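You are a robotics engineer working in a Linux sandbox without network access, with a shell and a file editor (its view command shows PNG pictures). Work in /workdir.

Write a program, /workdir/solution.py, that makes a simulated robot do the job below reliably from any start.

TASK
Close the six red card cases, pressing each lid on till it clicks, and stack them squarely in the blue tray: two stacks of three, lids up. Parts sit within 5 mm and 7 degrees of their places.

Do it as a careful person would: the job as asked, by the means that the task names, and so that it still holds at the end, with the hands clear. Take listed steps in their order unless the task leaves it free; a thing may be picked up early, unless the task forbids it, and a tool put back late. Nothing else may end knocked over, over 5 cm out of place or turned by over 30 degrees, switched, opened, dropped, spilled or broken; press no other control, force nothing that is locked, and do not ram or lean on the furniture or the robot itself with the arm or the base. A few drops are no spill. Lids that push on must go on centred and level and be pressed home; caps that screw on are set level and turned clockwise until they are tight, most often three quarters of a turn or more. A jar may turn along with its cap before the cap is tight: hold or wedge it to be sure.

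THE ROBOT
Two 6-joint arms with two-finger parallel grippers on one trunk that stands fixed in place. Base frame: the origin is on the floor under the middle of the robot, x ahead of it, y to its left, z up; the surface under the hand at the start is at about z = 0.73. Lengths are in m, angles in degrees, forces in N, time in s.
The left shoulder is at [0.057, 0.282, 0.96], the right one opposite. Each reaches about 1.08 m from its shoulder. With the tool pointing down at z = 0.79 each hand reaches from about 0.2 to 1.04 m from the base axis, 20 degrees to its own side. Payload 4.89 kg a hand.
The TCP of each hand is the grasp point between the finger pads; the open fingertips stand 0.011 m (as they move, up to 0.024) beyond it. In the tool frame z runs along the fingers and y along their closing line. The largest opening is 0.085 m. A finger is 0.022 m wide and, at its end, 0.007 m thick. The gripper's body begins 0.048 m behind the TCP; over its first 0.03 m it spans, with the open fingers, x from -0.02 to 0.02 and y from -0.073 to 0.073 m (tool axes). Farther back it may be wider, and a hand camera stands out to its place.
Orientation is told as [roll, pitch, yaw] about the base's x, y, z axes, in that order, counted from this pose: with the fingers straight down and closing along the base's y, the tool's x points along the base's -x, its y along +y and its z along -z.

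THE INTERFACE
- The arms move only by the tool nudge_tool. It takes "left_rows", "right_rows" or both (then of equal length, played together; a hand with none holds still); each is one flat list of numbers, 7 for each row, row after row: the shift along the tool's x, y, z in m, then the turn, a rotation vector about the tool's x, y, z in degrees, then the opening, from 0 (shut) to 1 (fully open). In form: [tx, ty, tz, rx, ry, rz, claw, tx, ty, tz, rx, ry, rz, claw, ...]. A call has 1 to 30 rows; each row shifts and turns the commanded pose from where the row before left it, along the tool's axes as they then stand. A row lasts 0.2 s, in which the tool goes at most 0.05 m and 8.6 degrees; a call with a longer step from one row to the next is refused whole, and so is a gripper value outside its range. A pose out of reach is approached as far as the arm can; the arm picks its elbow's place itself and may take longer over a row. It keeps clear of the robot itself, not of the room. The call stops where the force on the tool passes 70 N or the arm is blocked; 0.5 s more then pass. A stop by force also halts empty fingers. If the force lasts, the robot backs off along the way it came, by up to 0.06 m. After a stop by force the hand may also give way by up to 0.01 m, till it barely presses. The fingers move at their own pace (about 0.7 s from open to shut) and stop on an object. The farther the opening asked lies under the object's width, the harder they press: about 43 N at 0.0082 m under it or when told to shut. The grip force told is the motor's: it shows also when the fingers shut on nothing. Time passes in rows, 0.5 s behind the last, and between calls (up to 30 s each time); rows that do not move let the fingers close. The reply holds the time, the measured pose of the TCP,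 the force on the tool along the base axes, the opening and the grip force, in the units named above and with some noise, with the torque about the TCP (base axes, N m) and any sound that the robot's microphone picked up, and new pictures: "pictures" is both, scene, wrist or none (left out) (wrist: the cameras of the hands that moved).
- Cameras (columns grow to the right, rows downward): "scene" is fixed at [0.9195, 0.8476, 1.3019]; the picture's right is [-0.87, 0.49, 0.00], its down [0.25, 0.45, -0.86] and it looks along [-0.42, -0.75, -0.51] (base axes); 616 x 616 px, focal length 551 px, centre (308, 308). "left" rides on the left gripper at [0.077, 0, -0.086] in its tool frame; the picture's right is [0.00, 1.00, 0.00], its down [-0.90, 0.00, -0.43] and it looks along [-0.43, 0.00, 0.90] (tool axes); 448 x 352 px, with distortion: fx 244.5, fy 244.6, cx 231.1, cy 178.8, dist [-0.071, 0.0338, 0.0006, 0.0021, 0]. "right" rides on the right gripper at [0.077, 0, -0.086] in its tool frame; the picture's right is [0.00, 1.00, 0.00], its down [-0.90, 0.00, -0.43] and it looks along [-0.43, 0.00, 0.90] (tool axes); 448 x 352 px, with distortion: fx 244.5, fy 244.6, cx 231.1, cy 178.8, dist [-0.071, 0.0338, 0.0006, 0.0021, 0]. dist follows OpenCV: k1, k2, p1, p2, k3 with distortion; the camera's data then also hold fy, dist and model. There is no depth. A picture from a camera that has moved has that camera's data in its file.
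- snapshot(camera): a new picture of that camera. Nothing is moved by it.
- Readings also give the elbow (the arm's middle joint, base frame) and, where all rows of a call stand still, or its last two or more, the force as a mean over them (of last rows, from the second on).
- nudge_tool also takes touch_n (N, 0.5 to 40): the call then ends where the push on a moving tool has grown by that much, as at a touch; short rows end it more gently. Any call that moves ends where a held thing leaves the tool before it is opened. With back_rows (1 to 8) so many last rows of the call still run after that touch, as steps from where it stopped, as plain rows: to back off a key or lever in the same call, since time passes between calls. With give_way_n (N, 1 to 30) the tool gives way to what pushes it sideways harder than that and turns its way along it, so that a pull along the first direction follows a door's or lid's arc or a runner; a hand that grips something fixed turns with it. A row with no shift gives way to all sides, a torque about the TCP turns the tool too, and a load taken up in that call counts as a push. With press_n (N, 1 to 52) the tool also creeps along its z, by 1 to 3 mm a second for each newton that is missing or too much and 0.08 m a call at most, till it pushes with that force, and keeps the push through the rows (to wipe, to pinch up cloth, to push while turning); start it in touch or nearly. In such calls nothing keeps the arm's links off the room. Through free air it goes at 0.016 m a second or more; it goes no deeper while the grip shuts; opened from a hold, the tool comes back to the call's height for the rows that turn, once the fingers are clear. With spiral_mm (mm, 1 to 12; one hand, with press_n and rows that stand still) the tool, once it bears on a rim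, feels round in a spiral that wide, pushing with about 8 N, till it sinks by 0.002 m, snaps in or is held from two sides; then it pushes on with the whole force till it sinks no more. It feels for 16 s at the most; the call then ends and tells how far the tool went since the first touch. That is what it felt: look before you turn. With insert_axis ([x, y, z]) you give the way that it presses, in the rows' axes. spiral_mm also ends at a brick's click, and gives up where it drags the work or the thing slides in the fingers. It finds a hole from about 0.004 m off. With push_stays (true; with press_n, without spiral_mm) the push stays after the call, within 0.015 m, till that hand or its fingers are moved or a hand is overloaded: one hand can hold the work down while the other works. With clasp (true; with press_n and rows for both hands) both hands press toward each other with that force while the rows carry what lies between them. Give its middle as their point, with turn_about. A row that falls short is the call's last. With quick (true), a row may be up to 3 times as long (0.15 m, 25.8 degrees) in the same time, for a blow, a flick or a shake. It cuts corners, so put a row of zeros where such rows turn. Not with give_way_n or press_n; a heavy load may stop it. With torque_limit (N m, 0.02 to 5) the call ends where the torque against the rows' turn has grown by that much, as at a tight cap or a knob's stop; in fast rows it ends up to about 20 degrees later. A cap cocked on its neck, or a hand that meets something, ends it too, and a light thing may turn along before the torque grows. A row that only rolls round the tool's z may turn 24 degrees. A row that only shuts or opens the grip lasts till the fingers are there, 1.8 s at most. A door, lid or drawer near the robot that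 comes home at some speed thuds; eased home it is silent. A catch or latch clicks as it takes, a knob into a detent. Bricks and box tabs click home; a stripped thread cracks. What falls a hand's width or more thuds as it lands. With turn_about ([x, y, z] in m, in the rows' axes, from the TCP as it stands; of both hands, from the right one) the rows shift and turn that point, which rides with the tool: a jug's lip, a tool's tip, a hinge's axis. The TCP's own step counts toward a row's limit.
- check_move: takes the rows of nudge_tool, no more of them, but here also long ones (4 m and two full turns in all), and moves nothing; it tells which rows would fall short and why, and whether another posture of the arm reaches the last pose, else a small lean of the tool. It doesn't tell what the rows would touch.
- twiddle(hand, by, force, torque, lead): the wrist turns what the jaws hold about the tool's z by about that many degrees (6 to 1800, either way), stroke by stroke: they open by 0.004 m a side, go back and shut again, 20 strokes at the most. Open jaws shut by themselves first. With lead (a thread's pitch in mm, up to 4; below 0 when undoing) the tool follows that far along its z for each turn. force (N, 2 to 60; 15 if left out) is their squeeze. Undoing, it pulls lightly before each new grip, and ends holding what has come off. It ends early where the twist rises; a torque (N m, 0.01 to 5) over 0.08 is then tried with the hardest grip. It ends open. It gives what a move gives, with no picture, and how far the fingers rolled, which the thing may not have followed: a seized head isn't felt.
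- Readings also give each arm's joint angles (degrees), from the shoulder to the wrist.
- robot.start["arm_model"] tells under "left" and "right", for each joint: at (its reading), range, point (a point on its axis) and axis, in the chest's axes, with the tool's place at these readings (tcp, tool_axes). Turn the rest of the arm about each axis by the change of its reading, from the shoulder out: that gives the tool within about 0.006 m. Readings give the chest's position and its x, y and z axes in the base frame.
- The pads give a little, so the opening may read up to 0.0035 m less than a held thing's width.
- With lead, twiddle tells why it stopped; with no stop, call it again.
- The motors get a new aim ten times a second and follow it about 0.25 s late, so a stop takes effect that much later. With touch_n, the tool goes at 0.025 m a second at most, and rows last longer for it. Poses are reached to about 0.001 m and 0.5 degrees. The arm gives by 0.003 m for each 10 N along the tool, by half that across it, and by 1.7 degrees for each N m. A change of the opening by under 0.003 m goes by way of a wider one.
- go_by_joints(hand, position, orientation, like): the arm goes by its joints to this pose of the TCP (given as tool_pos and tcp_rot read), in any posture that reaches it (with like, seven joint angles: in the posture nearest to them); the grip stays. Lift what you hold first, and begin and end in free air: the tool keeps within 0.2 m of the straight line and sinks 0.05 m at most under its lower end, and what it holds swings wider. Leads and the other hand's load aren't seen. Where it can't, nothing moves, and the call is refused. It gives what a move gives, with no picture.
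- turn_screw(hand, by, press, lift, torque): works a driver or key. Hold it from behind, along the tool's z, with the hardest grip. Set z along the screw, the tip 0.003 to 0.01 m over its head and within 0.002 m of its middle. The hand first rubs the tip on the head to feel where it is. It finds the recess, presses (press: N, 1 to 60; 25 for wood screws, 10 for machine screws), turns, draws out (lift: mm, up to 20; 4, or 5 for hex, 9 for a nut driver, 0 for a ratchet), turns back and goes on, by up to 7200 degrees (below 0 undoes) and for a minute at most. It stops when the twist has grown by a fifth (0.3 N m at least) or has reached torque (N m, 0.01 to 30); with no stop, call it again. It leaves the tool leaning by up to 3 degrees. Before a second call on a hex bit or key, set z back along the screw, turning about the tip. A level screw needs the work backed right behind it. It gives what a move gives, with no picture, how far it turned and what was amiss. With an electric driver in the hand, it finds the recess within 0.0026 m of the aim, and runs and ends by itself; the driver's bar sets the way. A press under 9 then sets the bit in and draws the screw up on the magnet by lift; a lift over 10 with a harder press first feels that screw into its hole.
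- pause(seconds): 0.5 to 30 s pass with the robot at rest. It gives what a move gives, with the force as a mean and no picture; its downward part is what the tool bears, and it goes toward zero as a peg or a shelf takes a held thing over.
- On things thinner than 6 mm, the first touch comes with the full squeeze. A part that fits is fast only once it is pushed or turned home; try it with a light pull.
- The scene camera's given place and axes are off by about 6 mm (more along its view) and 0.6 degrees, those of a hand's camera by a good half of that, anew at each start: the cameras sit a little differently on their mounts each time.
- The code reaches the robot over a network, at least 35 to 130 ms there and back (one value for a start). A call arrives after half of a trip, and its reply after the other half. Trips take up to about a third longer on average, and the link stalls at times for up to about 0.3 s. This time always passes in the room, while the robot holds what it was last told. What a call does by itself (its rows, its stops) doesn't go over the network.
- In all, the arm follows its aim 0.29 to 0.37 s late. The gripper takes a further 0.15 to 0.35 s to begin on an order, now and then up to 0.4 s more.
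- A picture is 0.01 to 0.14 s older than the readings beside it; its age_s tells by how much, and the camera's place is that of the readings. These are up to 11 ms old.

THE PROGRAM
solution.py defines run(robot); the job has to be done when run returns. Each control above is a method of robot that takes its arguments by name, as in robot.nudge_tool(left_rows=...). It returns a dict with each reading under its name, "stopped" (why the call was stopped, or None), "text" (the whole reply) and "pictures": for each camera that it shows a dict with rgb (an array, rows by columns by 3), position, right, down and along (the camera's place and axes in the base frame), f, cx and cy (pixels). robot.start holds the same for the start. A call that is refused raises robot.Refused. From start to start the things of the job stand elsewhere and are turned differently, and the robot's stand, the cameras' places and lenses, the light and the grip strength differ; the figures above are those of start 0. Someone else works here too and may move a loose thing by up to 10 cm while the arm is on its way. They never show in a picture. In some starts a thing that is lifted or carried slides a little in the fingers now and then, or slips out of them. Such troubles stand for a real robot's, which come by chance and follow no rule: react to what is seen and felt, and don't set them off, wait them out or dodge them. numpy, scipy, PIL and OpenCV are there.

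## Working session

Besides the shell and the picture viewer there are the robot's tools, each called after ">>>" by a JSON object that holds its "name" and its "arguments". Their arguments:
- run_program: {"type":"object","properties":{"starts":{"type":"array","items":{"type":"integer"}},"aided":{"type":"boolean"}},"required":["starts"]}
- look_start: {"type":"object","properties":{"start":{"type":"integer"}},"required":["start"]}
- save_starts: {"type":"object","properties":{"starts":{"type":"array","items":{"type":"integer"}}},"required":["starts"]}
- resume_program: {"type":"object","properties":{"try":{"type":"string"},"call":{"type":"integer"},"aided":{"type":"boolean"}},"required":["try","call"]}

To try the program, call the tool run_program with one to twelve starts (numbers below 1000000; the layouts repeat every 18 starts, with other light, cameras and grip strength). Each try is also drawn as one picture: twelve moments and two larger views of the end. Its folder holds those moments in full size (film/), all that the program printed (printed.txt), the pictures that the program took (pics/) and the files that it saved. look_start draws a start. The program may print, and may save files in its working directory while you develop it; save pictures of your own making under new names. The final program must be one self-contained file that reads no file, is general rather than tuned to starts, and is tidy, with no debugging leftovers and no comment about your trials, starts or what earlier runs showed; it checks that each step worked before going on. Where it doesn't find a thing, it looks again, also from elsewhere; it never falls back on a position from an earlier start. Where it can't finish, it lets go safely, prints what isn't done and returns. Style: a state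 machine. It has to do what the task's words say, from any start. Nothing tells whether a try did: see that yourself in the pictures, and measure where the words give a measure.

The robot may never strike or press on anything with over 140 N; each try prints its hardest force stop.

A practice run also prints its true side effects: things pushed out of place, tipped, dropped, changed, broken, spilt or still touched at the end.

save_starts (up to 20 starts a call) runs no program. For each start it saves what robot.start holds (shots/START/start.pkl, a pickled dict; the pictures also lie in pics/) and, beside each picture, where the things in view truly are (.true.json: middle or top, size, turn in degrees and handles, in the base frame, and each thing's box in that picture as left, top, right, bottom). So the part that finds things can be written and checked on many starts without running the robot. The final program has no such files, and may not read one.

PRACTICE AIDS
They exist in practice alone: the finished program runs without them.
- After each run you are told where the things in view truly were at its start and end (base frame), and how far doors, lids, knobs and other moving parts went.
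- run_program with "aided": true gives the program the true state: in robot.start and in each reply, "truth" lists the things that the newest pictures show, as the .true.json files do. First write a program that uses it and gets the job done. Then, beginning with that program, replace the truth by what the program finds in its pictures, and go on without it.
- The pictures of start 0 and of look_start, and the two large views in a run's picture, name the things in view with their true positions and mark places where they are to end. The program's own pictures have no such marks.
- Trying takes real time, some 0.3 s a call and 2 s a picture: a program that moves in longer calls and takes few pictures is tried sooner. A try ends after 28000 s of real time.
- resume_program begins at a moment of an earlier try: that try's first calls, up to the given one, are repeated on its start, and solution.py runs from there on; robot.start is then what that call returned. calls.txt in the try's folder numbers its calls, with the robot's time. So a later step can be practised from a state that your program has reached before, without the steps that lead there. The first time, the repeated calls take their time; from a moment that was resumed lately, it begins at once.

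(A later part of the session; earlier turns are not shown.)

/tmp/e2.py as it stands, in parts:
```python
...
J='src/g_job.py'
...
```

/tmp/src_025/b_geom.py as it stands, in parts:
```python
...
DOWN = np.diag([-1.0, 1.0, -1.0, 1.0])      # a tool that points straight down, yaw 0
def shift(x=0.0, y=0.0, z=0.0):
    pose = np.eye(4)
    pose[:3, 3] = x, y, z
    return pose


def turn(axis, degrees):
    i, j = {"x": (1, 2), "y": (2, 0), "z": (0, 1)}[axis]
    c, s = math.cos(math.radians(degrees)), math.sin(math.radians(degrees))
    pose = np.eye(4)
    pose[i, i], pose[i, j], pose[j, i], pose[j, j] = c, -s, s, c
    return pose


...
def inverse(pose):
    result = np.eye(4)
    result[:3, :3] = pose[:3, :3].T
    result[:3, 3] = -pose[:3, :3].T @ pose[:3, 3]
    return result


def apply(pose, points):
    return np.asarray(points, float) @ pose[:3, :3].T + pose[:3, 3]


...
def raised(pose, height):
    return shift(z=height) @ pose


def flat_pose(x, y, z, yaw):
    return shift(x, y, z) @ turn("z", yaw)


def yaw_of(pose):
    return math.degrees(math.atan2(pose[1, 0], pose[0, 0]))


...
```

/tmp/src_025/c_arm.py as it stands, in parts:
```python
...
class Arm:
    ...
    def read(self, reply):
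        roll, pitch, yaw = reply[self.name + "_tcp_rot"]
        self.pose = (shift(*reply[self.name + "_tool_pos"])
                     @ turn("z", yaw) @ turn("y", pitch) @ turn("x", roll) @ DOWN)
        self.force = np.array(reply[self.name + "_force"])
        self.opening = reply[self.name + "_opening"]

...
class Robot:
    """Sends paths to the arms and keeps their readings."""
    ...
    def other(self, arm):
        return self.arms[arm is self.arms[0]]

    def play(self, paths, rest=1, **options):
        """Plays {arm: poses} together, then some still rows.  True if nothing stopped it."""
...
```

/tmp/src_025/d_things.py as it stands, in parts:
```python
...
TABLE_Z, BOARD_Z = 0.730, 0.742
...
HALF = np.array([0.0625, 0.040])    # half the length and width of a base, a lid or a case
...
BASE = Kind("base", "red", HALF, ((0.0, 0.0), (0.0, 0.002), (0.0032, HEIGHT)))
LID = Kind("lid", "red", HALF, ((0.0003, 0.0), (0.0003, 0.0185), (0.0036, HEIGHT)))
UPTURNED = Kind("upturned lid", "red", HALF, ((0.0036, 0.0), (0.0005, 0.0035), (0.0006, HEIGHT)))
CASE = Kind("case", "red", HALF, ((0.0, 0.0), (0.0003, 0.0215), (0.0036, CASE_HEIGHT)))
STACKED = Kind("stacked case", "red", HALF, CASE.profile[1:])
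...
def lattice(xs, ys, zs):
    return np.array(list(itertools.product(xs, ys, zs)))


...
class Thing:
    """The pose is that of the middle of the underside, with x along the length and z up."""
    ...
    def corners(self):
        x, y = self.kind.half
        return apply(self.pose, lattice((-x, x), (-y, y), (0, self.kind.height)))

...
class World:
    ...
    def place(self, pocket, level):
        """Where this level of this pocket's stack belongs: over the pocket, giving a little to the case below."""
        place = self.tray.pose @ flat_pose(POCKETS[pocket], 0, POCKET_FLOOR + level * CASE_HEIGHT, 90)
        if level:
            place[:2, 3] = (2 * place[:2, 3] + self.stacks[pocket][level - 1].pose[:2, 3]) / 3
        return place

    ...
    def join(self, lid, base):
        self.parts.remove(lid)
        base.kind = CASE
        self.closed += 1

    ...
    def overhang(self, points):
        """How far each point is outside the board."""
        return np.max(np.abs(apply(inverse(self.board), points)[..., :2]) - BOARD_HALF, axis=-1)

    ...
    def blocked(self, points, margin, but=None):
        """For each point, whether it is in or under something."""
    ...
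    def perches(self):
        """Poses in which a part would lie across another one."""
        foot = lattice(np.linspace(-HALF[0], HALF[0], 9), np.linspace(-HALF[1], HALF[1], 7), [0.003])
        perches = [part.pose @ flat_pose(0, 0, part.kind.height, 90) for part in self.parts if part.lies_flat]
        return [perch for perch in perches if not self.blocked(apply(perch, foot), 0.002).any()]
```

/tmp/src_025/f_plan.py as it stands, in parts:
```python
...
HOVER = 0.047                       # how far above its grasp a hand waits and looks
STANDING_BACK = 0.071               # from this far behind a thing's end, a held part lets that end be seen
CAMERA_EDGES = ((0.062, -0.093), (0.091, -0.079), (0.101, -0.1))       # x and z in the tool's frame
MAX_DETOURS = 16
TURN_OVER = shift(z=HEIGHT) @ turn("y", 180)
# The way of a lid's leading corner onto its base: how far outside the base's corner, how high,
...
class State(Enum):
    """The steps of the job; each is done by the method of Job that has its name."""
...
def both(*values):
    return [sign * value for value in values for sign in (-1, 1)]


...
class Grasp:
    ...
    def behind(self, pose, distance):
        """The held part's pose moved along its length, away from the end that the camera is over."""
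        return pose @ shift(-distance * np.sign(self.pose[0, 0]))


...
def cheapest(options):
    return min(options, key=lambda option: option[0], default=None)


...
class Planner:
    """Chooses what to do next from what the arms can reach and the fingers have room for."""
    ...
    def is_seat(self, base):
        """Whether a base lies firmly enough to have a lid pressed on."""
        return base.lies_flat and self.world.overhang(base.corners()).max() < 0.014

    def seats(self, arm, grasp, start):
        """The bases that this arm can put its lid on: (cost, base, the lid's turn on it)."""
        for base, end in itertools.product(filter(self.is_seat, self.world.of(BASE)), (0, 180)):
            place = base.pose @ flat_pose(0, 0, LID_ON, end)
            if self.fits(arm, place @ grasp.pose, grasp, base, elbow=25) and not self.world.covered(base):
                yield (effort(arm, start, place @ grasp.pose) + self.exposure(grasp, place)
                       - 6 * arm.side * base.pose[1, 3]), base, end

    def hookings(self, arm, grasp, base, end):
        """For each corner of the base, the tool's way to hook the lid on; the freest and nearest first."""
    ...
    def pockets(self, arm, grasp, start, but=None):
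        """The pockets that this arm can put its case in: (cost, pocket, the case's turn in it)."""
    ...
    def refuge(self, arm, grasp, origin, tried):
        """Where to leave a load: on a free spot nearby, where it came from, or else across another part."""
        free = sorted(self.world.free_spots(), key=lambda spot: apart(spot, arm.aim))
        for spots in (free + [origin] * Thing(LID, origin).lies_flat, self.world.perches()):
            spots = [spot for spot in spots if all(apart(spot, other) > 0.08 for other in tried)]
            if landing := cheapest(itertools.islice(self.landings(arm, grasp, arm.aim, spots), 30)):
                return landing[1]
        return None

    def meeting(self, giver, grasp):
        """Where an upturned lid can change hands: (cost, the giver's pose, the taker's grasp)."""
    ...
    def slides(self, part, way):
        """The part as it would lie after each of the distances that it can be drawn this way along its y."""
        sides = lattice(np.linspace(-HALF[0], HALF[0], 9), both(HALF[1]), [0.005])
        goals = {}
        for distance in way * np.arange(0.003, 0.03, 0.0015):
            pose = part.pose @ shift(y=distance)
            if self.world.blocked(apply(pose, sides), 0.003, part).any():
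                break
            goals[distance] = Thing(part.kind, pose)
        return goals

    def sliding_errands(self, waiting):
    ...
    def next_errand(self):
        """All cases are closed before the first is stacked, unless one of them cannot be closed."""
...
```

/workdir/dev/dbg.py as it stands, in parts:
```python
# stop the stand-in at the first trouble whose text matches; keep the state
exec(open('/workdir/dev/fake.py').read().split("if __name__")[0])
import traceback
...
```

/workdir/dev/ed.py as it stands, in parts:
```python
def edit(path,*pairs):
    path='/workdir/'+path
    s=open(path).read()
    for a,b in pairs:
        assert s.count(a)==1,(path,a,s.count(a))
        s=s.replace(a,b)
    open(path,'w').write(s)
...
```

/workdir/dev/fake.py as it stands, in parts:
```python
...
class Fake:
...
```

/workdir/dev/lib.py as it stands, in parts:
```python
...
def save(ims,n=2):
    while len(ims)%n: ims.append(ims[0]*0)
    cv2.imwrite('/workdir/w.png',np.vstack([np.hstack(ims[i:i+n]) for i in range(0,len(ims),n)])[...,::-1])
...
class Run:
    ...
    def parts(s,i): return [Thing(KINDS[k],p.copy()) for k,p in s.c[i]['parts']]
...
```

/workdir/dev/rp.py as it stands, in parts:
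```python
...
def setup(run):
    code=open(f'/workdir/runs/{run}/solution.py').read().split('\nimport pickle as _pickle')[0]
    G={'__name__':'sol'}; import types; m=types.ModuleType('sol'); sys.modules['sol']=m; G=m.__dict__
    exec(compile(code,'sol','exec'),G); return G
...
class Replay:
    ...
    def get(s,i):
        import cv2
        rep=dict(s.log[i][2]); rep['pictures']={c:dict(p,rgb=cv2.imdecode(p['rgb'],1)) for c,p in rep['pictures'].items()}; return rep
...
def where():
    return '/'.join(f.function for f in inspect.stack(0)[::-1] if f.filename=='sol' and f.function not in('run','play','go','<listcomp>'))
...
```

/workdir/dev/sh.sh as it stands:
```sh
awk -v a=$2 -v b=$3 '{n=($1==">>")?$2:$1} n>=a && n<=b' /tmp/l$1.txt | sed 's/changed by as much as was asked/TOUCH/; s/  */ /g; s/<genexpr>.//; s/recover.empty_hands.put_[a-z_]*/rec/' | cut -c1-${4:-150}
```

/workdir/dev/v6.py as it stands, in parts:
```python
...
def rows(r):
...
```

```bash
cd /workdir && cat dev/fake.py | tail -n +13; sh dev/sh.sh 9016 56 76 170
```

```text
class Fake:
    class Refused(Exception): pass
    def __init__(s,n,seed=0,trouble=0.0,move=None):
        s.start=pickle.load(open(f'/workdir/shots/{n%18}/start.pkl','rb')); s.rng=np.random.default_rng(seed); s.trouble=trouble
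        T=layout(n%18); s.t=0; s.calls=0; s.pics=0; s.notes=[]
        b=[t for t in T if 'board' in t['name']][0]
        M=np.eye(4) if move is None else shift(*move[:2])@shift(*b['centre'][:2])@turn('z',move[2])@shift(*-np.array(b['centre'][:2]))
        B=M@flat_pose(*b['centre'][:2],BOARD_Z,b['yaw']); s.w=World(Thing(TRAY,B@shift(y=.04)),Thing(RAIL,B@shift(y=.166)))
        for t in T:
            if 'case' in t['name']:
                k=true_kind(t); tilt=abs(wrap(t['tilt'],180)); P=M@flat_pose(*t['centre'],t['yaw'])
                if tilt:
                    loc=apply(inverse(s.w.board),P[:3,3])[:2]; ax=np.argmax(np.abs(loc)-BOARD_HALF); d=s.w.board[:3,ax]*np.sign(loc[ax])
                    R=spin(np.radians(tilt)*np.cross([0,0,1],d)); P[:3,:3]=R[:3,:3]@P[:3,:3]
                s.w.parts.append(Thing(k,P@shift(z=-.011)))
        s.arms={h:Arm(h,s.start) for h in('left','right')}
        for a in s.arms.values():
            a.held=None; a.true_mount=shift(*s.rng.normal(0,.003,3))@spin(s.rng.normal(0,.005,3)); a.f=np.zeros(3); a.tq=np.zeros(3)
    def note(s,m): s.notes.append(m)
    def support(s,part):
        top=BOARD_Z if s.w.overhang(part.pose[:3,3])<0 else TABLE_Z; rim=None
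        pts=apply(part.pose,lattice(np.linspace(-.062,.062,9),np.linspace(-.0395,.0395,7),[0]))
        loc=apply(inverse(s.w.tray.pose),pts)
        if ((abs(loc[:,0])<.106)&(abs(loc[:,1])<.0705)).any():
            top=BOARD_Z+(.0057 if ((abs(abs(loc[:,0])-.058)<.043)&(abs(loc[:,1])<.0655)).all() else .014)
        for o in s.w.parts:
            if o is part or any(a.held and a.held[0] is o for a in s.arms.values()) or o.pose[2,3]>part.pose[2,3]+.001: continue
            loc=apply(inverse(o.pose),pts)
            if (np.abs(loc[:,:2])<HALF).all(1).any():
                z=o.pose[2,3]+o.kind.height
                if part.kind is LID and o.kind is BASE:
                    off=apply(inverse(o.pose),part.pose[:3,3])[:2]
                    if tilt_of(part.pose)>1 and np.abs(off).max()<.007: s.hooked=o
                    if getattr(s,'hooked',None) is o:
                        if np.abs(off).max()>.009: s.hooked=None
                        if tilt_of(part.pose)<1 and loc[:,2].min()<.022: o.pose=o.pose@shift(*(off-np.clip(off,-.0009,.0009)))
                        z=o.pose[2,3]+.004; rim=o
                if z>top: top=z
        return top,rim
    def nudge_tool(s,touch_n=None,**rows):
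        s.calls+=1; stopped=None; heard=''
        R={h[:-5]:np.array(v).reshape(-1,7) for h,v in rows.items()}
        assert len({len(v) for v in R.values()})==1
        for v in R.values():
            assert len(v)<=30 and np.linalg.norm(v[:,:3],axis=1).max()<=.05 and np.linalg.norm(v[:,3:6],axis=1).max()<=8.6 and 0<=v[:,6].min()<=v[:,6].max()<=1,v
        for i in range(len(v)):
            s.t+=.2
            for h,v in R.items():
                a=s.arms[h]; r=v[i]; sub=10 if touch_n else 2
                for k in range(sub):
                    if k==0: P0=a.aim
                    a.aim=P0@shift(*r[:3]*(k+1)/sub)@spin(np.radians(r[3:6])*(k+1)/sub); a.pose=a.aim; a.f=np.zeros(3); a.tq=np.zeros(3); pen=0
                    if a.held:
                        part,rel=a.held; part.pose=a.pose@rel
                        if part.kind in(LID,UPTURNED) and part.pose[2,2]<-0.0:
                            part.kind=LID if part.kind is UPTURNED else UPTURNED
                            for o in s.arms.values():
                                if o.held and o.held[0] is part: o.held=(part,o.held[1]@TURN_OVER)
                            part.pose=part.pose@TURN_OVER
                        top,base=s.support(part); pen=top-part.pose[2,3]
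                        if pen>0.0002 and tilt_of(part.pose)<20:
                            a.pose=raised(a.aim,pen); part.pose=raised(part.pose,pen); a.f[2]=pen/.0003
                            for o in s.w.of(BASE):
                                if apart(o.pose,part.pose)<.01: c=o.pose[:3,3]-part.pose[:3,3]; c[2]=0; c=c/(np.linalg.norm(c)+1e-9)*.05; a.tq=np.cross(c,a.f)
                            if base is not None and pen>.0025:
                                heard='heard: snap'; s.w.parts.remove(base); part.kind=CASE; part.pose=raised(part.pose,base.pose[2,3]-part.pose[2,3]); a.held=(part,inverse(a.pose)@part.pose)
                            if pen>.008: s.note(f'RAM {pen:.3f}')
                    if touch_n and not a.held and a.opening>.084 and abs(apply(P0,r[:3])[2]-P0[2,3])<.001:
                        for o in s.w.parts:
                            xx=-.011*np.sign(a.pose[2,0])*(abs(a.pose[2,0])>.2); q=apply(inverse(o.pose),apply(a.pose,[[xx,-.0425,.011],[xx,.0425,.011]])); w=.0368 if o.kind is BASE else .0395
                            if abs(q[:,0]).max()<.01 and abs(q[:,1].mean())<.01 and q[:,2].max()<.0215: o.pose=o.pose@shift(y=min(0,q[:,1].max()-w)+max(0,q[:,1].min()+w)); s.drawn=o
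                    else: s.drawn=None
                    keep=s.w.parts; s.w.parts=[p for p in keep if not (p.kind is BASE and apart(p.pose,a.pose)<.012) and p is not s.drawn and not any(o.held and o.held[0] is p for o in s.arms.values())]; hit=s.w.blocked(apply(a.pose,gripper_points(max(a.opening,.002),a.opening)),-.0003,s.pinched(a)).any(); s.w.parts=keep
                    if hit and not touch_n: s.note(f'COLLISION {h} {a.pose[:3,3]}')
                    if touch_n and (hit or a.f[2]>touch_n): stopped='the force on the tool changed by as much as was asked'; a.aim=a.pose; break
                lo,hi=a.low.copy(),a.high.copy(); a.low=lo-[4,4,8,4,8,4]; a.high=hi+[4,4,4,4,8,4]
                if a.joints(a.pose) is None: s.note(f'SHORT {h} {a.pose[:3,3]}')
                a.low,a.high=lo,hi
                s.fingers(a,r[6]*.085)
                if a.held and np.linalg.norm(r[:3])>.02 and s.rng.random()<s.trouble*.02:
                    part,rel=a.held
                    if s.rng.random()<.5: a.held=(part,rel@shift(s.rng.normal(0,.005))); s.note('slide')
                    else: a.held=None; a.opening=0; s.settle(part); s.note('slip'); stopped=f'({h} hand): it left the tool'
            if len(R)==2 or True:
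                L,Rr=s.arms.values()
                d=np.linalg.norm(apply(L.pose,gripper_points(.085))[:,None]-apply(Rr.pose,gripper_points(.085))[None],axis=2).min() if np.linalg.norm(L.pose[:3,3]-Rr.pose[:3,3])<.35 else 1
                if d<.006: s.note(f'HANDS {d:.3f}')
            if stopped: break
        if s.rng.random()<s.trouble*.01:
            loose=[p for p in s.w.parts if p.lies_flat]
            if loose:
                p=loose[s.rng.integers(len(loose))]; sp=[q for q in s.w.free_spots(p) if .02<apart(q,p.pose)<.1]
                if sp and not any(np.linalg.norm(a.pose[:3,3]-p.pose[:3,3])<.15 for a in s.arms.values()): p.pose=sp[s.rng.integers(len(sp))]; s.note('moved')
        s.t+=.75
        rep=dict(stopped=stopped,text=heard,time=round(s.t,1))
        for h,a in s.arms.items():
            rep[h+'_tool_pos']=a.pose[:3,3]; rep[h+'_tcp_rot']=Rotation.from_matrix((a.pose@DOWN)[:3,:3]).as_euler('xyz',degrees=True)
            rep[h+'_force']=a.f; rep[h+'_wrist_torque']=a.tq; rep[h+'_opening']=a.opening
        return rep
    def pinched(s,a):
        for p in s.w.parts:
            loc=apply(inverse(p.pose),a.pose[:3,3])
            if a.opening<.03 and p.kind in(BASE,UPTURNED) and (np.abs(loc[:2])<HALF+.02).all() and loc[2]<.07: return p
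    def settle(s,part):
        part.pose=flat_pose(*part.pose[:3,3],yaw_of(part.pose)); top,_=s.support(part)
        if part.pose[2,3]-top>.004: s.note(f'DROP {part.pose[2,3]-top:.3f}')
        part.pose[2,3]=top
    def fingers(s,a,want):
        if a.held:
            if want>a.opening:
                part=a.held[0]; a.held=None; a.opening=want
                if not any(o.held and o.held[0] is part for o in s.arms.values()): s.settle(part)
            return
        if want<a.opening-.001 and want<.001:
            tip=apply(a.pose,[0,0,.01 if a.opening>.03 else .02])
            for p in s.w.parts:
                loc=apply(inverse(p.pose),tip); rel=inverse(a.pose)@p.pose
                if not -.005<loc[2]<p.kind.height+.002: continue
                if a.opening>.08 and abs(loc[0])<.06 and abs(loc[1])<.003 and abs(rel[1,1])>.99:
                    if abs(rel[1,3])>.002 or abs(rel[1,0])>.03: s.note(f'OFF {rel[1,3]:.4f} {rel[1,0]:.3f}')
                    rel=spin(np.cross(rel[:3,1],[0,np.sign(rel[1,1]),0]))@rel; rel[1,3]=0; a.held=(p,rel); a.opening=.0743 if p.kind is BASE else .0798; return
                if a.opening<.03 and p.kind in(BASE,UPTURNED) and abs(np.max(np.abs(loc[:2])-HALF)+.003)<.006: a.held=(p,rel); a.opening=.001; return
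        a.opening=want
    def snapshot(s,camera):
        s.pics+=1; a=s.arms[camera]; C=np.eye(4); al=np.array([-.43,0,.9]); al/=np.linalg.norm(al)
        C[:3,:3]=np.column_stack([[0,1,0],np.cross(al,[0,1,0]),al]); C[:3,3]=.077,0,-.086; G=a.pose@C; W=inverse(G@a.true_mount); eye=(G@a.true_mount)[:3,3]
        Z=2; im=np.full((352*Z,448*Z,3),(100,130,110),np.uint8)
        def pr(P):
            Q=apply(W,P)
            if (Q[:,2]<.01).all(): return None
            if (Q[:,2]<.01).any():
                Q=np.array([q for q in Q if q[2]>=.01]+[p+(q-p)*(.01-p[2])/(q[2]-p[2]) for p in Q for q in Q if p[2]<.01<q[2]])
            return cv2.convexHull(np.float32((Q[:,:2]/Q[:,2:]*244.5+[231.1,178.8])*Z-.5))
        def fill(h,c,clip=None):
            if h is None: return
            if clip is not None:
                ar,h=cv2.intersectConvexConvex(h,clip)
                if h is None: return
            cv2.fillConvexPoly(im,np.int32(np.round(h*16)),c,cv2.LINE_8,4)
        def rect(th,ins,z): x,y=th.kind.half-ins-.0001; return apply(th.pose,lattice((-x,x),(-y,y),[z]))
        fill(pr(rect(Thing(BOARD,s.w.board),0,0)),(140,140,140)); fill(pr(s.w.rail.corners()),(170,140,90)); fill(pr(s.w.tray.corners()),(90,130,200))
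        for th in sorted(s.w.parts,key=lambda t:(round(t.pose[2,3],2),-np.linalg.norm(t.pose[:3,3]-eye))):
            if apply(inverse(th.pose),eye)[2]<0 and th.kind in(LID,UPTURNED): th=Thing(LID if th.kind is UPTURNED else UPTURNED,th.pose@TURN_OVER)
            fill(pr(np.vstack([rect(th,*p) for p in th.kind.profile])),(70,8,8))
            if th.kind in(LID,CASE): fill(pr(rect(th,*th.kind.profile[-1])),(190,45,45))
            else:
                rim=pr(rect(th,.004,HEIGHT))
                if rim is None: continue
                fill(pr(rect(th,.004,.002)),(180,40,40),rim)
                if th.kind is BASE: fill(pr(apply(th.pose,lattice((DIVIDER-.0005,DIVIDER+.0005),(-.036,.036),(.002,.022)))),(50,5,5),rim)
        im=cv2.resize(im,(448,352),interpolation=cv2.INTER_AREA)
        return dict(pictures={camera:dict(rgb=im,position=G[:3,3],right=G[:3,0],down=G[:3,1],along=G[:3,2],f=244.5,cx=231.1,cy=178.8)})
    def result(s):
        ok=0
        for pk in(0,1):
            for l in range(3):
                P=raised(s.w.place(pk,0),l*CASE_HEIGHT); ok+=any(p.kind is CASE and np.linalg.norm(p.pose[:3,3]-P[:3,3])<.003 for p in s.w.parts)
        return ok
def trial(n,verbose=False,**kw):
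    global MAX_TROUBLES,MAX_STEPS
    MAX_STEPS=120 if not kw.get('trouble') else 260
    MAX_TROUBLES=5 if not kw.get('trouble') else 30
    f=Fake(n,**kw)
    if len(f.w.parts)!=12: print(n,'incomplete layout',len(f.w.parts)); return
    seq=[]; t0=time.time(); job=Job(f)
    orig=job.hover
    def pick(*args):
        e=job.errand; g=e.grasp
        seq.append(f"{e.then.name[0] if e.then is not State.SLIDE else 'D'}{e.arm.name[0]}{e.part.kind.name[0] if e.then in (State.MOVE,State.SLIDE) else ''}{int(round(tilt_of(g.pose))) or ''}{'w' if g.width<.01 else ''}")
        if verbose: print(seq[-1],e.part.pose[:3,3],round(e.cost,1),e.goal if np.ndim(e.goal)==0 else e.goal[:3,3])
        return orig(*args)
    job.hover=pick; job.run()
    print(n,'OK' if f.result()==6 else 'FAIL',f'{f.t:.0f}s calls {f.calls} pics {f.pics} cpu {time.time()-t0:.0f}',' '.join(seq),f.notes[:6],flush=True)
    return f,job
if __name__=='__main__':
    for n in sys.argv[1:]: trial(int(n),len(sys.argv)==2)
56 slide/feel l 5 t 115.9 [945.9 362.5 771.5] err [ 0.1 -0.1 0.3] F [ 0.6 -0.6 -0.1] T [0.0, -0.03, 0.01] 0.0852 
57 slide l 4 t 117.4 [947.9 362.2 819.2] err [-0.9 -0.5 1.0] F [0.0 0.0 0.0] T [-0.01, -0.01, 0.01] 0.0852 
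58 slide/look pic left
59 pick/hover/travel l 30 t 125.3 [947.7 401.5 808.1] err [ 0.4 0.7 -0.8] F [-0.7 0.6 -0.3] T [0.0, -0.01, -0.01] 0.0852 
60 pick/hover/look pic left
61 pick/straddle/settle l 2 t 126.5 [947.6 401.5 789.2] err [ 0.1 0.1 -0.7] F [-0.3 0.2 -0.5] T [0.01, 0.01, 0.02] 0.0852 
62 pick/straddle/feel l 18 t 131.2 [948.2 402.1 761.7] err [ 0.7 0.7 -0.2] F [-0.7 -0.4 -0.7] T [-0.01, 0.0, -0.02] 0.0852 
63 pick/take/grip l 1 t 133.4 [947.8 401.5 762.3] err [-0.2 -0.4 0.5] F [0.4 1.0 2.4] T [0.01, 0.0, 0.02] 0.08 
64 pick l 2 t 134.5 [948.5 400.8 809.1] err [ 0.5 -1.1 0.3] F [0.3 0.0 0.3] T [-0.02, 0.0, 0.0] 0.08 
65 hand_over/travel l 26 t 140.7 [729.3 25.2 899.1] err [ 1.9 -0.0 -0.9] F [-0.1 -0.2 -0.2] T [0.01, 0.02, -0.04] 0.08 
66 hand_over/travel r 13 t 144.0 [786.7 -73.6 896.3] err [ 1.1 -2.1 2.4] F [0.5 0.2 0.4] T [0.0, 0.01, -0.01] 0.085 
67 hand_over r 4 t 145.6 [764.3 -34.5 880.0] err [-0.6 1.5 -1.2] F [-0.4 -0.6 -0.1] T [0.01, 0.02, -0.01] 0.085 
68 hand_over/look pic right
 >> 68 HAND_OVER: the lid is not where the other hand should hold it
69 recover/empty_hands r 2 t 146.9 [787.8 -76.7 894.2] err [-0.6 -0.5 -0.8] F [-0.8 0.4 -0.1] T [0.03, 0.01, -0.06] 0.085 
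70 recover/empty_hands/park r 12 t 150.1 [ 450.4 -422.1 1002.0] err [ 0.4 -2.1 2.0] F [-0.8 -0.3 0.0] T [0.03, -0.02, 0.0] 0.085 
71 rec/lower l 26 t 156.2 [943.5 384.9 813.4] err [-1.5 1.8 -0.9] F [ 0.4 1.1 -0.1] T [0.0, 0.02, 0.02] 0.08 
72 rec/lower/settle l 2 t 157.3 [944.6 383.6 800.5] err [-0.4 0.5 0.2] F [1.1 0.7 0.6] T [-0.1, -0.01, 0.06] 0.08 
73 rec/lower/feel l 28 t 161.7 [944.9 383.6 777.9] err [-0.1 0.5 22.6] F [1.2 1.0 0.4] T [-0.03, 0.05, 0.01] 0.08 19 (left): TOUCH; 
74 rec/let_go/release/grip l 1 t 163.0 [945.8 383.1 777.5] err [ 0.9 -0.5 -0.4] F [ 0.7 -0.2 0.5] T [0.0, -0.01, 0.0] 0.0851 
75 rec/let_go l 2 t 164.1 [945.2 382.1 824.6] err [-0.4 -1.1 0.0] F [ 0.3 -0.2 -0.4] T [-0.01, -0.02, 0.0] 0.0851 
76 survey/look_around/look_with_both l 15 t 167.9 [ 683.4 407.8 1042.5] err [ 0.6 -0.5 0.3] F [0.4 0.4 0.1] T [0.03, 0.02, 0.0] 0.0851 
76 survey/look_around/look_with_both r 15 t 167.9 [ 697.5 -160.0 1038.7] err [ 0.9 -0.2 -0.8] F [ 0.6 -0.5 -0.8] T [0.0, -0.01, 0.01] 0.085 
```

```bash
cd /workdir && cat dev/rp.py dev/lib.py; cat > /tmp/t3.py <<'EOF'
exec(open('/workdir/dev/ed.py').read())
edit('src/f_plan.py',
('''        """The part as it would lie after each of the distances that it can be drawn this way along its y."""
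        sides = lattice(np.linspace(-HALF[0], HALF[0], 9), both(HALF[1]), [0.005])
        goals = {}
        for distance in way * np.arange(0.003, 0.03, 0.0015):
            pose = part.pose @ shift(y=distance)
            if self.world.blocked(apply(pose, sides), 0.003, part).any():
                break
            goals[distance] = Thing(part.kind, pose)
        return goals
''','''        """The part as it would lie if drawn this way along its y, short of other things and of the board's edge."""
        sides = lattice(np.linspace(-HALF[0], HALF[0], 9), both(HALF[1]), [0.005])
        limit, goals = max(MAX_OVERHANG, self.world.overhang(part.corners()).max()), {}
        for distance in way * np.arange(0.003, 0.03, 0.0015):
            goal = Thing(part.kind, part.pose @ shift(y=distance))
            if (self.world.blocked(apply(goal.pose, sides), 0.003, part).any()
                    or self.world.overhang(goal.corners()).max() > limit):
                break
            goals[distance] = goal
        return goals
'''),
('''MAX_DETOURS = 16
''','''MAX_OVERHANG = 0.014                # a part that stands out no farther over the board's edge lies firmly
MAX_DETOURS = 16
'''),
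('''self.world.overhang(base.corners()).max() < 0.014''','''self.world.overhang(base.corners()).max() < MAX_OVERHANG'''),
('''        for spots in (free + [origin] * Thing(LID, origin).lies_flat, self.world.perches()):
''','''        if Thing(LID, origin).lies_flat and self.world.overhang(origin[:3, 3]) < -0.02:
            free.append(origin)
        for spots in (free, self.world.perches()):
'''))
EOF
python /tmp/t3.py && sh dev/build.sh rec
```

```text
# replay a recorded try with the code that ran it; usage: rp.py RUN [from to]
import sys,pickle,re,inspect
def setup(run):
    code=open(f'/workdir/runs/{run}/solution.py').read().split('\nimport pickle as _pickle')[0]
    G={'__name__':'sol'}; import types; m=types.ModuleType('sol'); sys.modules['sol']=m; G=m.__dict__
    exec(compile(code,'sol','exec'),G); return G
class End(BaseException): pass
class Replay:
    class Refused(Exception): pass
    def __init__(s,run,hook=None):
        D=pickle.load(open(f'/workdir/runs/{run}/rec.pkl','rb')); s.start=D['start']; s.log=D['log']; s.i=0; s.hook=hook
    def get(s,i):
        import cv2
        rep=dict(s.log[i][2]); rep['pictures']={c:dict(p,rgb=cv2.imdecode(p['rgb'],1)) for c,p in rep['pictures'].items()}; return rep
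    def __getattr__(s,name):
        def call(**kw):
            if s.i>=len(s.log): raise End
            n,k,rep=s.log[s.i]; assert n==name,(s.i,n,name)
            if isinstance(rep,str): s.i+=1; raise s.Refused(rep)
            rep=s.get(s.i); s.i+=1
            if s.hook: s.hook(s.i-1,name,kw,rep)
            return rep
        return call
def where():
    return '/'.join(f.function for f in inspect.stack(0)[::-1] if f.filename=='sol' and f.function not in('run','play','go','<listcomp>'))
if __name__=='__main__':
    import numpy as np
    np.set_printoptions(precision=1,suppress=True,linewidth=200,floatmode='fixed')
    G=setup(sys.argv[1]); lo,hi=(int(sys.argv[2]),int(sys.argv[3])) if len(sys.argv)>2 else (0,0)
    def hook(i,name,kw,rep):
        if not lo<=i<=hi: return
        if name=='snapshot': print(i,where(),'pic',kw['camera']); return
        for a in job.robot.arms:
            if a.name+'_rows' in kw:
                p=np.array(rep[a.name+'_tool_pos'])*1000
                print(i,where(),a.name[0],len(kw[a.name+'_rows'])//7,'t',rep['time'],p,'err',p-a.aim[:3,3]*1000,'F',np.array(rep[a.name+'_force']),'T',[round(x,2) for x in rep[a.name+'_wrist_torque']],rep[a.name+'_opening'],re.sub('stopped in row|the commanded.*| hand|the force on the tool','',rep['stopped'] or '')[:60],*[l for l in rep['text'].split('\n') if l.startswith('heard')])
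    link=Replay(sys.argv[1],hook); job=G['Job'](link)
    G['print']=lambda *a: print('   >>',link.i-1,*a)
    try: job.run()
    except End: pass
import glob,pickle,sys
src=''.join(open(f).read() for f in sorted(glob.glob('/workdir/src/*.py')))
exec(compile(src,'all','exec'))
RUNS=[18,19,20,21,22,23,24,26]
def load(r,pre='007'):
    D=pickle.load(open(f'/workdir/runs/{pre}_start{r}/log.pkl','rb'))
    arms={n:Arm(n,D['start']) for n in('left','right')}
    pics=[Picture(l['pic'],arms[l['hand']]) for l in D['log']]
    truth={}
    for l in D['log']:
        for t in l['truth']: truth[(t['name'],tuple(np.round(t['centre'],2)))]=t
    return D,arms,pics,list(truth.values())
def true_kind(t):
    if 'tray' in t['name']: return TRAY
    if 'base' in t['name']: return BASE
    if 'lid' in t['name']: return UPTURNED if t['tilt']>90 else LID
def nearest(truth,th):
    c=apply(th.pose,[0,0,th.kind.height/2])
    t=min([t for t in truth if true_kind(t)],key=lambda t:np.linalg.norm(c-t['centre']))
    return t,(c-t['centre'])*1000,wrap(yaw_of(th.pose)-t['yaw'],180)
def draw(pic,things,reach=0.003,z=2):
    im=cv2.resize(np.uint8(np.clip(255*(np.clip(pic.rgb,0,255)/255)**0.6,0,255)),None,fx=z,fy=z,interpolation=cv2.INTER_CUBIC)
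    for th in things:
        pts=pic.outline(th)[0]
        for q in pic.project(apply(th.pose,pts)):
            if abs(q).max()<2000: cv2.circle(im,tuple(np.int32(np.round(((q+.5)*z-.5)*16))),10,(255,255,0),-1,cv2.LINE_AA,4)
        e=pic.edges(th,reach)
        if len(e.points):
            m=e.misfit()[0]; px=pic.project(apply(th.pose,e.points))-m[:,None]*e.normals
            for q in px: cv2.circle(im,tuple(np.int32(np.round(((q+.5)*z-.5)*16))),12,(0,255,255),-1,cv2.LINE_AA,4)
    return im
def save(ims,n=2):
    while len(ims)%n: ims.append(ims[0]*0)
    cv2.imwrite('/workdir/w.png',np.vstack([np.hstack(ims[i:i+n]) for i in range(0,len(ims),n)])[...,::-1])
KINDS={k.name:k for k in(BASE,LID,UPTURNED,CASE,STACKED)}
class Run:
    def __init__(s,run):
        s.D=pickle.load(open(f'/workdir/runs/{run}/rec.pkl','rb')); s.ctx=pickle.load(open(f'/workdir/runs/{run}/ctx.pkl','rb'))
        s.c={c['i']:c for c in s.ctx if 'cam' in c}; s.arms={n:Arm(n,s.D['start']) for n in('left','right')}
    def pic(s,i,mount=True):
        c=s.c[i]; p=s.D['log'][i][2]['pictures'][c['cam']]; arm=s.arms[c['cam']]
        if mount: arm.mount=c['mount']
        return Picture(dict(p,rgb=cv2.imdecode(p['rgb'],1)),arm)
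    def parts(s,i): return [Thing(KINDS[k],p.copy()) for k,p in s.c[i]['parts']]
    def true(s,i): return [Thing(true_kind(t),flat_pose(*t['centre'][:2],t['centre'][2]-true_kind(t).height/2,t['yaw'])) for t in s.c[i]['truth'] if true_kind(t)]
def surveys(runs=None):
    """yields name, arms, 8 pictures, truth, close pictures [(pic,truth)]"""
    for r in RUNS:
        if runs and f'007_start{r}' not in runs: continue
        D,arms,pics,truth=load(r); yield f'007_{r}',arms,pics[:8],truth,[(p,l['truth']) for p,l in zip(pics[8:],D['log'][8:])]
    for d in sorted(glob.glob('/workdir/runs/*/ctx.pkl')):
        run=d.split('/')[-2]
        if runs and run not in runs: continue
        R=Run(run); ids=[i for i,c in R.c.items() if c['where'].startswith('survey')]
        for k in range(0,len(ids)-7,8):
            for a in R.arms.values(): a.mount=np.eye(4)
            truth={}
            for i in ids[k:k+8]:
                for t in R.c[i]['truth']: truth[(t['name'],tuple(np.round(t['centre'],2)))]=t
            end=ids[k+8] if k+8<len(ids) else 1e9
            yield f'{run}_{k//8}',R.arms,[R.pic(i,False) for i in ids[k:k+8]],list(truth.values()),[(R.pic(i,False),c['truth']) for i,c in R.c.items() if ids[k]<i<end and c['where'].startswith('pick')]
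KINDS.update({k.name:k for k in(TRAY,RAIL)})
class Checks:
    def __init__(s,run):
        s.run=run; s.D=pickle.load(open(f'/workdir/runs/{run}/rec.pkl','rb')); s.all=pickle.load(open(f'/workdir/runs/{run}/chk.pkl','rb')); s.arms={n:Arm(n,s.D['start']) for n in('left','right')}
    def pics(s,c,mount=True):
        out=[]
        for n,a in s.arms.items(): a.mount=c['mounts'][n] if mount else np.eye(4)
        for i,h,clear in c['pics']:
            p=s.D['log'][i][2]['pictures'][h]; q=Picture(dict(p,rgb=cv2.imdecode(p['rgb'],1)),s.arms[h]); q.clear=np.float32(np.unpackbits(clear).reshape(q.clear.shape)); q.i=i; out.append(q)
        return out
    def truth(s,c):
        T={}
        for i,_,_ in c['pics']:
            for t in s.D['log'][i][2].get('truth') or []: T[(t['name'],tuple(np.round(t['centre'],2)))]=t
        return [t for t in T.values() if t['name'].startswith(('red case','stacking'))]
def TH(x): return Thing(KINDS[x[0]],x[1].copy())
def all_checks(pat='0*'): return [Checks(d.split('/')[-2]) for d in sorted(glob.glob(f'/workdir/runs/{pat}/chk.pkl'))]
1910 solution.py
```

```bash
cd /workdir && cat > dev/expo.py <<'EOF'
# where loads are carried, relative to the board's near edge
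import sys; sys.path.insert(0,'/workdir/dev')
from rp import *
import numpy as np, collections
for run in sys.argv[1:]:
    G=setup(run); J=G['Job']; play=J.play; rows=[]
    def p(s,paths,**kw):
        for arm,load in s.loads.items():
            if paths.get(arm):
                B=G['inverse'](s.world.board); prev=arm.aim
                for pose in paths[arm]+[paths[arm][-1]]*4:
                    P=B@pose@G['inverse'](load.grasp.pose)
                    rows.append((where().split('/')[0]+'/'+(where().split('/')+[''])[1],P[0,3],P[1,3],P[2,3],np.linalg.norm(pose[:3,3]-prev[:3,3]))); prev=pose
        return play(s,paths,**kw)
    J.play=p
    link=Replay(run); job=J(link); G['print']=lambda *a:None
    try: job.run()
    except (End,AssertionError) as e: print('END')
    pickle.dump(rows,open(f'/tmp/expo_{run}.pkl','wb'))
EOF
export OMP_NUM_THREADS=1; ls -d runs/025* | sed 's/runs.//' | xargs -P2 -I{} timeout 500 python dev/expo.py {}; python - <<'EOF'
import glob,pickle,numpy as np,collections
R=[]
for f in sorted(glob.glob('/tmp/expo_025*')):
    r=[x for x in pickle.load(open(f,'rb')) if x[3]>0.012]; R+=r
    y=np.array([x[2] for x in r]); x_=np.array([abs(x[1]) for x in r])
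    print(f[10:-4],len(r),'near-edge min %.3f'%(y.min()+.17),'share<2cm %.3f'%np.mean(y<-.15),'share<0 %.3f'%np.mean(y<-.17),'ends %.3f'%(0.44-x_.max()))
print(collections.Counter(x[0] for x in R if x[2]<-.15), len(R))
EOF
```

```text
025_start1001 1426 near-edge min 0.030 share<2cm 0.000 share<0 0.000 ends 0.023
025_start10018 1067 near-edge min 0.031 share<2cm 0.000 share<0 0.000 ends 0.039
025_start11020 921 near-edge min 0.032 share<2cm 0.000 share<0 0.000 ends 0.072
025_start12022 1186 near-edge min 0.042 share<2cm 0.000 share<0 0.000 ends 0.072
025_start2003 1042 near-edge min 0.026 share<2cm 0.000 share<0 0.000 ends -0.001
025_start3005 1124 near-edge min 0.027 share<2cm 0.000 share<0 0.000 ends 0.008
025_start4007 1449 near-edge min 0.029 share<2cm 0.000 share<0 0.000 ends 0.023
025_start5009 1019 near-edge min 0.026 share<2cm 0.000 share<0 0.000 ends -0.002
025_start6011 1270 near-edge min 0.026 share<2cm 0.000 share<0 0.000 ends 0.008
025_start7012 1003 near-edge min 0.008 share<2cm 0.006 share<0 0.000 ends 0.040
025_start8014 1185 near-edge min 0.031 share<2cm 0.000 share<0 0.000 ends 0.073
025_start9016 1226 near-edge min 0.004 share<2cm 0.005 share<0 0.000 ends 0.073
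Counter({'pick/': 12}) 13918
```

```bash
cd /workdir && cat > dev/ps.py <<'EOF'
# planner-only stress: ps.py FIRST LAST [v]
import sys; _argv=sys.argv; sys.argv=['x']
exec(open('/workdir/dev/fake.py').read().split("if __name__")[0])
def clash(w,th):
    x,y=th.kind.half; pts=apply(th.pose,lattice(np.linspace(-x,x,27),np.linspace(-y,y,17),[.004]))
    for o in (w.tray,w.rail,*w.parts):
        if o is th: continue
        l=np.abs(apply(inverse(o.pose),pts)[:,:2])
        if (l<o.kind.half+.0005).all(1).any(): return True
    return False
def disturb(w,rng):
    for _ in range(300):
        th=w.tray if rng.random()<.02 and not w.stacked else (w.parts[rng.integers(len(w.parts))] if w.parts else None)
        if th is None: return ''
        a=rng.uniform(0,2*np.pi); d=rng.uniform(.025,.1); old=th.pose
        th.pose=flat_pose(old[0,3]+d*np.cos(a),old[1,3]+d*np.sin(a),BOARD_Z,yaw_of(old)+rng.normal(0,4))
        if not clash(w,th) and w.overhang(th.pose[:3,3])<(-.012 if th is not w.tray else -.07): return f'[{th.kind.name[0]}]'
        th.pose=old
    return ''
def sim(seed,verbose=False,stop=None):
    rng=np.random.default_rng(seed); f=Fake(seed%18); w=f.w; R=Robot(f); P=Planner(R,w); seq=[]; notes=[]; t0=time.time()
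    when=list(rng.integers(0,12,rng.integers(1,4)))
    def rest():
        for a in R.arms: a.aim=flat_pose(.45,.42*a.side,1,0)@DOWN
    rest()
    for step in range(90):
        for _ in range(when.count(step)): seq.append(disturb(w,rng))
        if step==stop: return w,R,P
        for _ in range(4):
            e=P.next_errand()
            if e: break
        if e is None: break
        arm,part,g=e.arm,e.part,e.grasp; rest(); arm.aim=raised(part.pose@g.pose,HOVER)
        seq.append(f"{e.then.name[0] if e.then is not State.SLIDE else 'D'}{arm.name[0]}{part.kind.name[0] if e.then in (State.MOVE,State.SLIDE) else ''}{'w' if g.width<.01 else ''}")
        if verbose: print(step,seq[-1],part.pose[:3,3],round(e.cost,1),e.goal if np.ndim(e.goal)==0 else e.goal[:3,3])
        o=w.overhang(part.pose[:3,3]); then=e.then
        if then is State.SLIDE:
            part.pose=part.pose@shift(y=e.goal)
            if w.overhang(part.pose[:3,3])>max(-.02,o): notes.append('EDGE')
            continue
        w.parts.remove(part); origin=part.pose; goal=e.goal
        if then is State.HAND_OVER:
            m=P.meeting(arm,g)
            if m is None: notes.append('NOMEET'); then=State.MOVE
            else:
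                origin=m[1]@inverse(g.pose)@TURN_OVER; g=m[2]; arm=R.other(arm); arm.aim=origin@g.pose; part.kind=LID
                then=State.CLOSE if any(P.seats(arm,g,arm.aim)) else State.MOVE
        if then is State.MOVE:
            if goal is None: goal=P.refuge(arm,g,origin,[])
            if goal is None: notes.append('NOREFUGE'); break
            part.pose=goal; w.parts.append(part)
        elif then is State.CLOSE:
            _,base,end=cheapest(P.seats(arm,g,arm.aim)); ways=P.hookings(arm,g,base,end)
            if not ways: notes.append('NOHOOK')
            elif any(w.blocked(apply(t,g.points),-.001,base).any() for t in ways[0]): notes.append('TIGHTHOOK')
            oh=w.overhang(g.behind(base.pose@turn('z',end),STANDING_BACK+HALF[0])[:3,3])
            if oh>-.01: notes.append(f'SIGHT{oh:.3f}')
            base.kind=CASE; w.closed+=1
        elif then is State.STACK:
            if w.closed<6: notes.append('EARLY')
            _,pk,end=cheapest(P.pockets(arm,g,arm.aim)); w.stacks[pk].append(Thing(STACKED,w.place(pk,len(w.stacks[pk]))))
    print(seed,seed%18,'OK' if len(w.stacked)==6 else 'FAIL',len(seq),f'cpu {time.time()-t0:.0f}',' '.join(seq),notes,flush=True)
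    return w,R,P
def plot(w,R):
    im=np.full((760,1100,3),255,np.uint8); B=inverse(w.board)
    px=lambda p:np.int32(apply(B,p)[...,:2]*[1000,-1000]+[550,250])
    col={BASE:(200,0,0),LID:(0,150,0),UPTURNED:(200,150,0),CASE:(0,0,0),STACKED:(0,0,0)}
    for t in (*w.furniture,*w.parts): cv2.polylines(im,[cv2.convexHull(px(t.corners()))],True,col.get(t.kind,(0,0,200)),2)
    for a in R.arms: cv2.circle(im,tuple(px(a.root)),int(900),(200,200,200)); cv2.putText(im,a.name,tuple(np.clip(px(a.root),20,[1050,740])),0,.6,(0,0,0))
    return im[:480]
if __name__=='__main__':
    if len(_argv)>3: w,R,P=sim(int(_argv[1]),True,int(_argv[2])); save([plot(w,R)],1)
    else:
        for seed in range(int(_argv[1]),int(_argv[2])):
            try: sim(seed)
            except Exception as e: print(seed,'CRASH',repr(e),flush=True)
EOF
export OMP_NUM_THREADS=1; (timeout 560 python dev/ps.py 0 200 > /tmp/p1.txt 2>&1 & timeout 560 python dev/ps.py 1000 1200 > /tmp/p2.txt 2>&1; wait); cat /tmp/p1.txt /tmp/p2.txt | wc -l; cat /tmp/p1.txt /tmp/p2.txt | grep -v 'OK.*\[\]$' | cut -c1-260;  cat /tmp/p1.txt /tmp/p2.txt | awk '{print $4}' | sort -n | uniq -c | tr '\n' ';'
```

```text
27
1001 11 FAIL 33 cpu 165 [l] Drb Hr Cr Cr Mll Mlb Cl [u] Mlb Cl [c] Mlbw Mlc Mlc Mrc Mrc Mrc Mrc Mrc Mrc Mrc Mrc Mrc Mrc Mrc Mrc Mrc Sr Sr Sr Sl Sl ['EARLY', 'EARLY', 'EARLY', 'EARLY', 'EARLY']
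      2 17;      2 18;      3 19;      6 20;      4 21;      6 22;      1 23;      2 24;      1 33;
```

```bash
cd /workdir && cat /tmp/p1.txt /tmp/p2.txt | cut -c1-200; pgrep -fa ps.py; diff -r src /tmp/src_025 | head -50
```

```text
0 0 OK 23 cpu 41 Dlb Dlu Drb [t] Drl Drb Drb [u] Hr [c] Hl Cl Cr Mrb Cr Mrb Cl Sr Sr Sr Sr Sr Sl []
1 1 OK 20 cpu 33 Dlb Dlb Dlu Drl Hr Hl [b] Cl Cr Mrb [c] Cr Mlb Cl Sr Sr Sr Sr Sl Sl []
2 2 OK 22 cpu 30 Dlb [b] Dlb Dlu [l] [l] Drl Hr Hl Cl Mrb Cl Mrb Cr Mlbw Cl Sl Sl Sl Sr Sr Sr []
3 3 OK 22 cpu 51 Dlb [l] Dlb [t] [l] Dlu Drb Drl Hr Hl Dlb Cl Cr Cr Mlbw Cl Sr Sr Sr Sr Sl Sl []
4 4 OK 20 cpu 37 Dlb Dlb Dlu Drb Drl Hr [b] Hl Cl Cr Cr [c] Cl [c] Sl Sr Sr Sr Sr Sl []
5 5 OK 22 cpu 29 [u] Dru Drb Drl Dlu Cl Hl Hr Cr Mrb [t] [b] Mrb Cr Mlb Cr Sr Sl Sr Sl Sr Sr []
6 6 OK 24 cpu 55 Dlb Dll Dlu Hr Drb Cl [u] [b] Cr Mrb Cl Mlu Dlb Dlb Hr Drl Mrl Cr Sr Sl Sl Sl Sl Sr []
7 7 OK 22 cpu 36 Dlu Dlb Dlb Drb Drl Hr Hl [l] Cr [l] Cr Mrb [c] Cr Mlb Cl Sr Sr Sl Sl Sr Sr []
8 8 OK 24 cpu 91 Drb Dlb [l] Hr [b] Cr Cl Mrb Mll Cr Mlb Mluw Hl [b] Dlb Mlc Dll Cl Sr Sl Sl Sl Sl Sr []
9 9 OK 18 cpu 16 Dlu Dlb Hl Hr Cl Cl Mrb Cr Mrbw Cr [c] Sr [c] Sr Sl Sl Sl Sr []
10 10 OK 19 cpu 19 Dlu Dlb [l] Drb [l] Drl Hr Hl Cl Cl Cr Cr Sr [c] Sl Sl Sr Sr Sl []
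11 11 OK 21 cpu 31 Drb [l] Hr Cr Cr Mll Mlb Cl Mlb Mll Cl Mluw Hl Mlbw Cl Sr Sr Sr Sr Sr Sl []
12 12 OK 19 cpu 18 Dlu Drb Drl [u] Drb Hr Hl Cl Cr Cl Mrb Cr [c] Sr Sl Sl Sr Sr Sl []
13 13 OK 20 cpu 28 Dlu Dlb Drb Drl Hr Hl Cl Cr Cr [c] Cl [c] [c] Drc Sr Sl Sl Sr Sr Sl []
14 14 OK 20 cpu 26 Dll Dlb Dll Dlu Drb Drl Hr Hl Cl [l] Cr Cr Mlb Cl Sr Sl Sl Sr Sr Sr []
1000 10 OK 17 cpu 26 Dlu Dlb Drb Drl Hr Hl [l] Cl Cl Cr Cr Sr Sl Sl Sr Sr Sl []
1001 11 FAIL 33 cpu 165 [l] Drb Hr Cr Cr Mll Mlb Cl [u] Mlb Cl [c] Mlbw Mlc Mlc Mrc Mrc Mrc Mrc Mrc Mrc Mrc Mrc Mrc Mrc Mrc Mrc Mrc Sr Sr Sr Sl Sl ['EARLY', 'EARLY', 'EARLY', 'EARLY', 'EARLY']
1002 12 OK 19 cpu 27 Dlu Drb Drl Hr [l] Drl Hl Cl Cr Cl [c] Mrb Cr Sr Sr Sr Sl Sl Sr []
1003 13 OK 17 cpu 33 Dlu Dlb [l] Drb Drl Hr Hl Cl Cr Cr Cl Sl Sl Sl Sr Sr Sr []
1004 14 OK 22 cpu 44 [l] Dll [l] [b] Dlb Dll Dlu Drb Drl Hr Hl Cl Cr Cr Mrb Cl Sr Sl Sl Sr Sr Sr []
1005 15 OK 22 cpu 58 [l] Dlb Dlb Dlu Drb Cl Hl Hr Cr Mrb Cl Mlb [c] Mlc Drl Cr Sl Sl Sl Sl Sl Sr []
1006 16 OK 20 cpu 30 Drb Dlu [b] Dlb Hr [b] Drb Cl Cr Cr Mlu Hl Mlbw Cl Sl Sr Sr Sl Sr Sr []
1007 17 OK 20 cpu 42 [l] Dll Dlu Drb Drl Hr Hl Cr Mrb Cr Mlb Cl Dlb Cl Sl Sl Sl Sr Sr Sr []
1008 0 OK 21 cpu 30 Dlb Dlu [l] Drb Drl Drb [b] Drb Hr Hl Cl Cr Cr Mrb Cl Sr Sr Sr Sr Sr Sl []
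1009 1 OK 21 cpu 26 [b] Dlb Dlb Dlu [l] Drl Hr Hl Cl [l] Cr Mrb Cr Mlb Cl Sr Sr Sr Sr Sr Sl []
1010 2 OK 21 cpu 24 Dlb [l] Dlb Dlu Drb Drl Hr [l] Hl Cl [c] Cr Cl Mrb Cl Sl Sl Sl Sr Sr Sl []
1011 3 OK 18 cpu 30 Dlb Dlb Dlu [b] Drb Drl Cl Hl Hr Cl Cr Cr Sr Sl Sl Sr Sr Sl []
diff -r src/f_plan.py /tmp/src_025/f_plan.py
7d6
< MAX_OVERHANG = 0.014                # a part that stands out no farther over the board's edge lies firmly
186c185
<         return base.lies_flat and self.world.overhang(base.corners()).max() < MAX_OVERHANG
---
>         return base.lies_flat and self.world.overhang(base.corners()).max() < 0.014
227,229c226
<         if Thing(LID, origin).lies_flat and self.world.overhang(origin[:3, 3]) < -0.02:
<             free.append(origin)
<         for spots in (free, self.world.perches()):
---
>         for spots in (free + [origin] * Thing(LID, origin).lies_flat, self.world.perches()):
286c283
<         """The part as it would lie if drawn this way along its y, short of other things and of the board's edge."""
---
>         """The part as it would lie after each of the distances that it can be drawn this way along its y."""
288c285
<         limit, goals = max(MAX_OVERHANG, self.world.overhang(part.corners()).max()), {}
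---
>         goals = {}
290,292c287,288
<             goal = Thing(part.kind, part.pose @ shift(y=distance))
<             if (self.world.blocked(apply(goal.pose, sides), 0.003, part).any()
<                     or self.world.overhang(goal.corners()).max() > limit):
---
>             pose = part.pose @ shift(y=distance)
>             if self.world.blocked(apply(pose, sides), 0.003, part).any():
294c290
<             goals[distance] = goal
---
>             goals[distance] = Thing(part.kind, pose)
```

```bash
cd /workdir && export OMP_NUM_THREADS=1; (nohup python dev/ps.py 15 200 > /tmp/p3.txt 2>&1 &) ; timeout 400 python dev/ps.py 1001 13 v
```

```text
0 Drb [ 0.573 -0.369  0.742] -29.4 -0.009000000000000001
1 Hr [ 0.492 -0.29   0.742] -14.5 None
2 Cr [ 0.56  -0.079  0.742] 1.6 None
3 Cr [0.668 0.056 0.742] 3.8 None
4 Mll [0.947 0.355 0.741] -37.9 [0.712 0.059 0.742]
5 Mlb [0.769 0.179 0.742] -15.0 [ 0.596 -0.024  0.742]
6 Cl [0.712 0.059 0.742] 3.0 None
7 Mlb [1.004 0.222 0.742] -12.0 [0.768 0.115 0.742]
8 Cl [0.892 0.109 0.742] 2.4 None
9 Mlbw [0.969 0.027 0.742] -2.8 [ 0.508 -0.275  0.742]
10 Mlc [ 0.566 -0.363  0.742] 166.4 [0.89  0.107 0.742]
11 Mlc [ 0.412 -0.21   0.742] 164.8 [0.879 0.259 0.742]
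12 Mrc [ 0.627 -0.196  0.742] 167.0 [ 0.672 -0.241  0.742]
```

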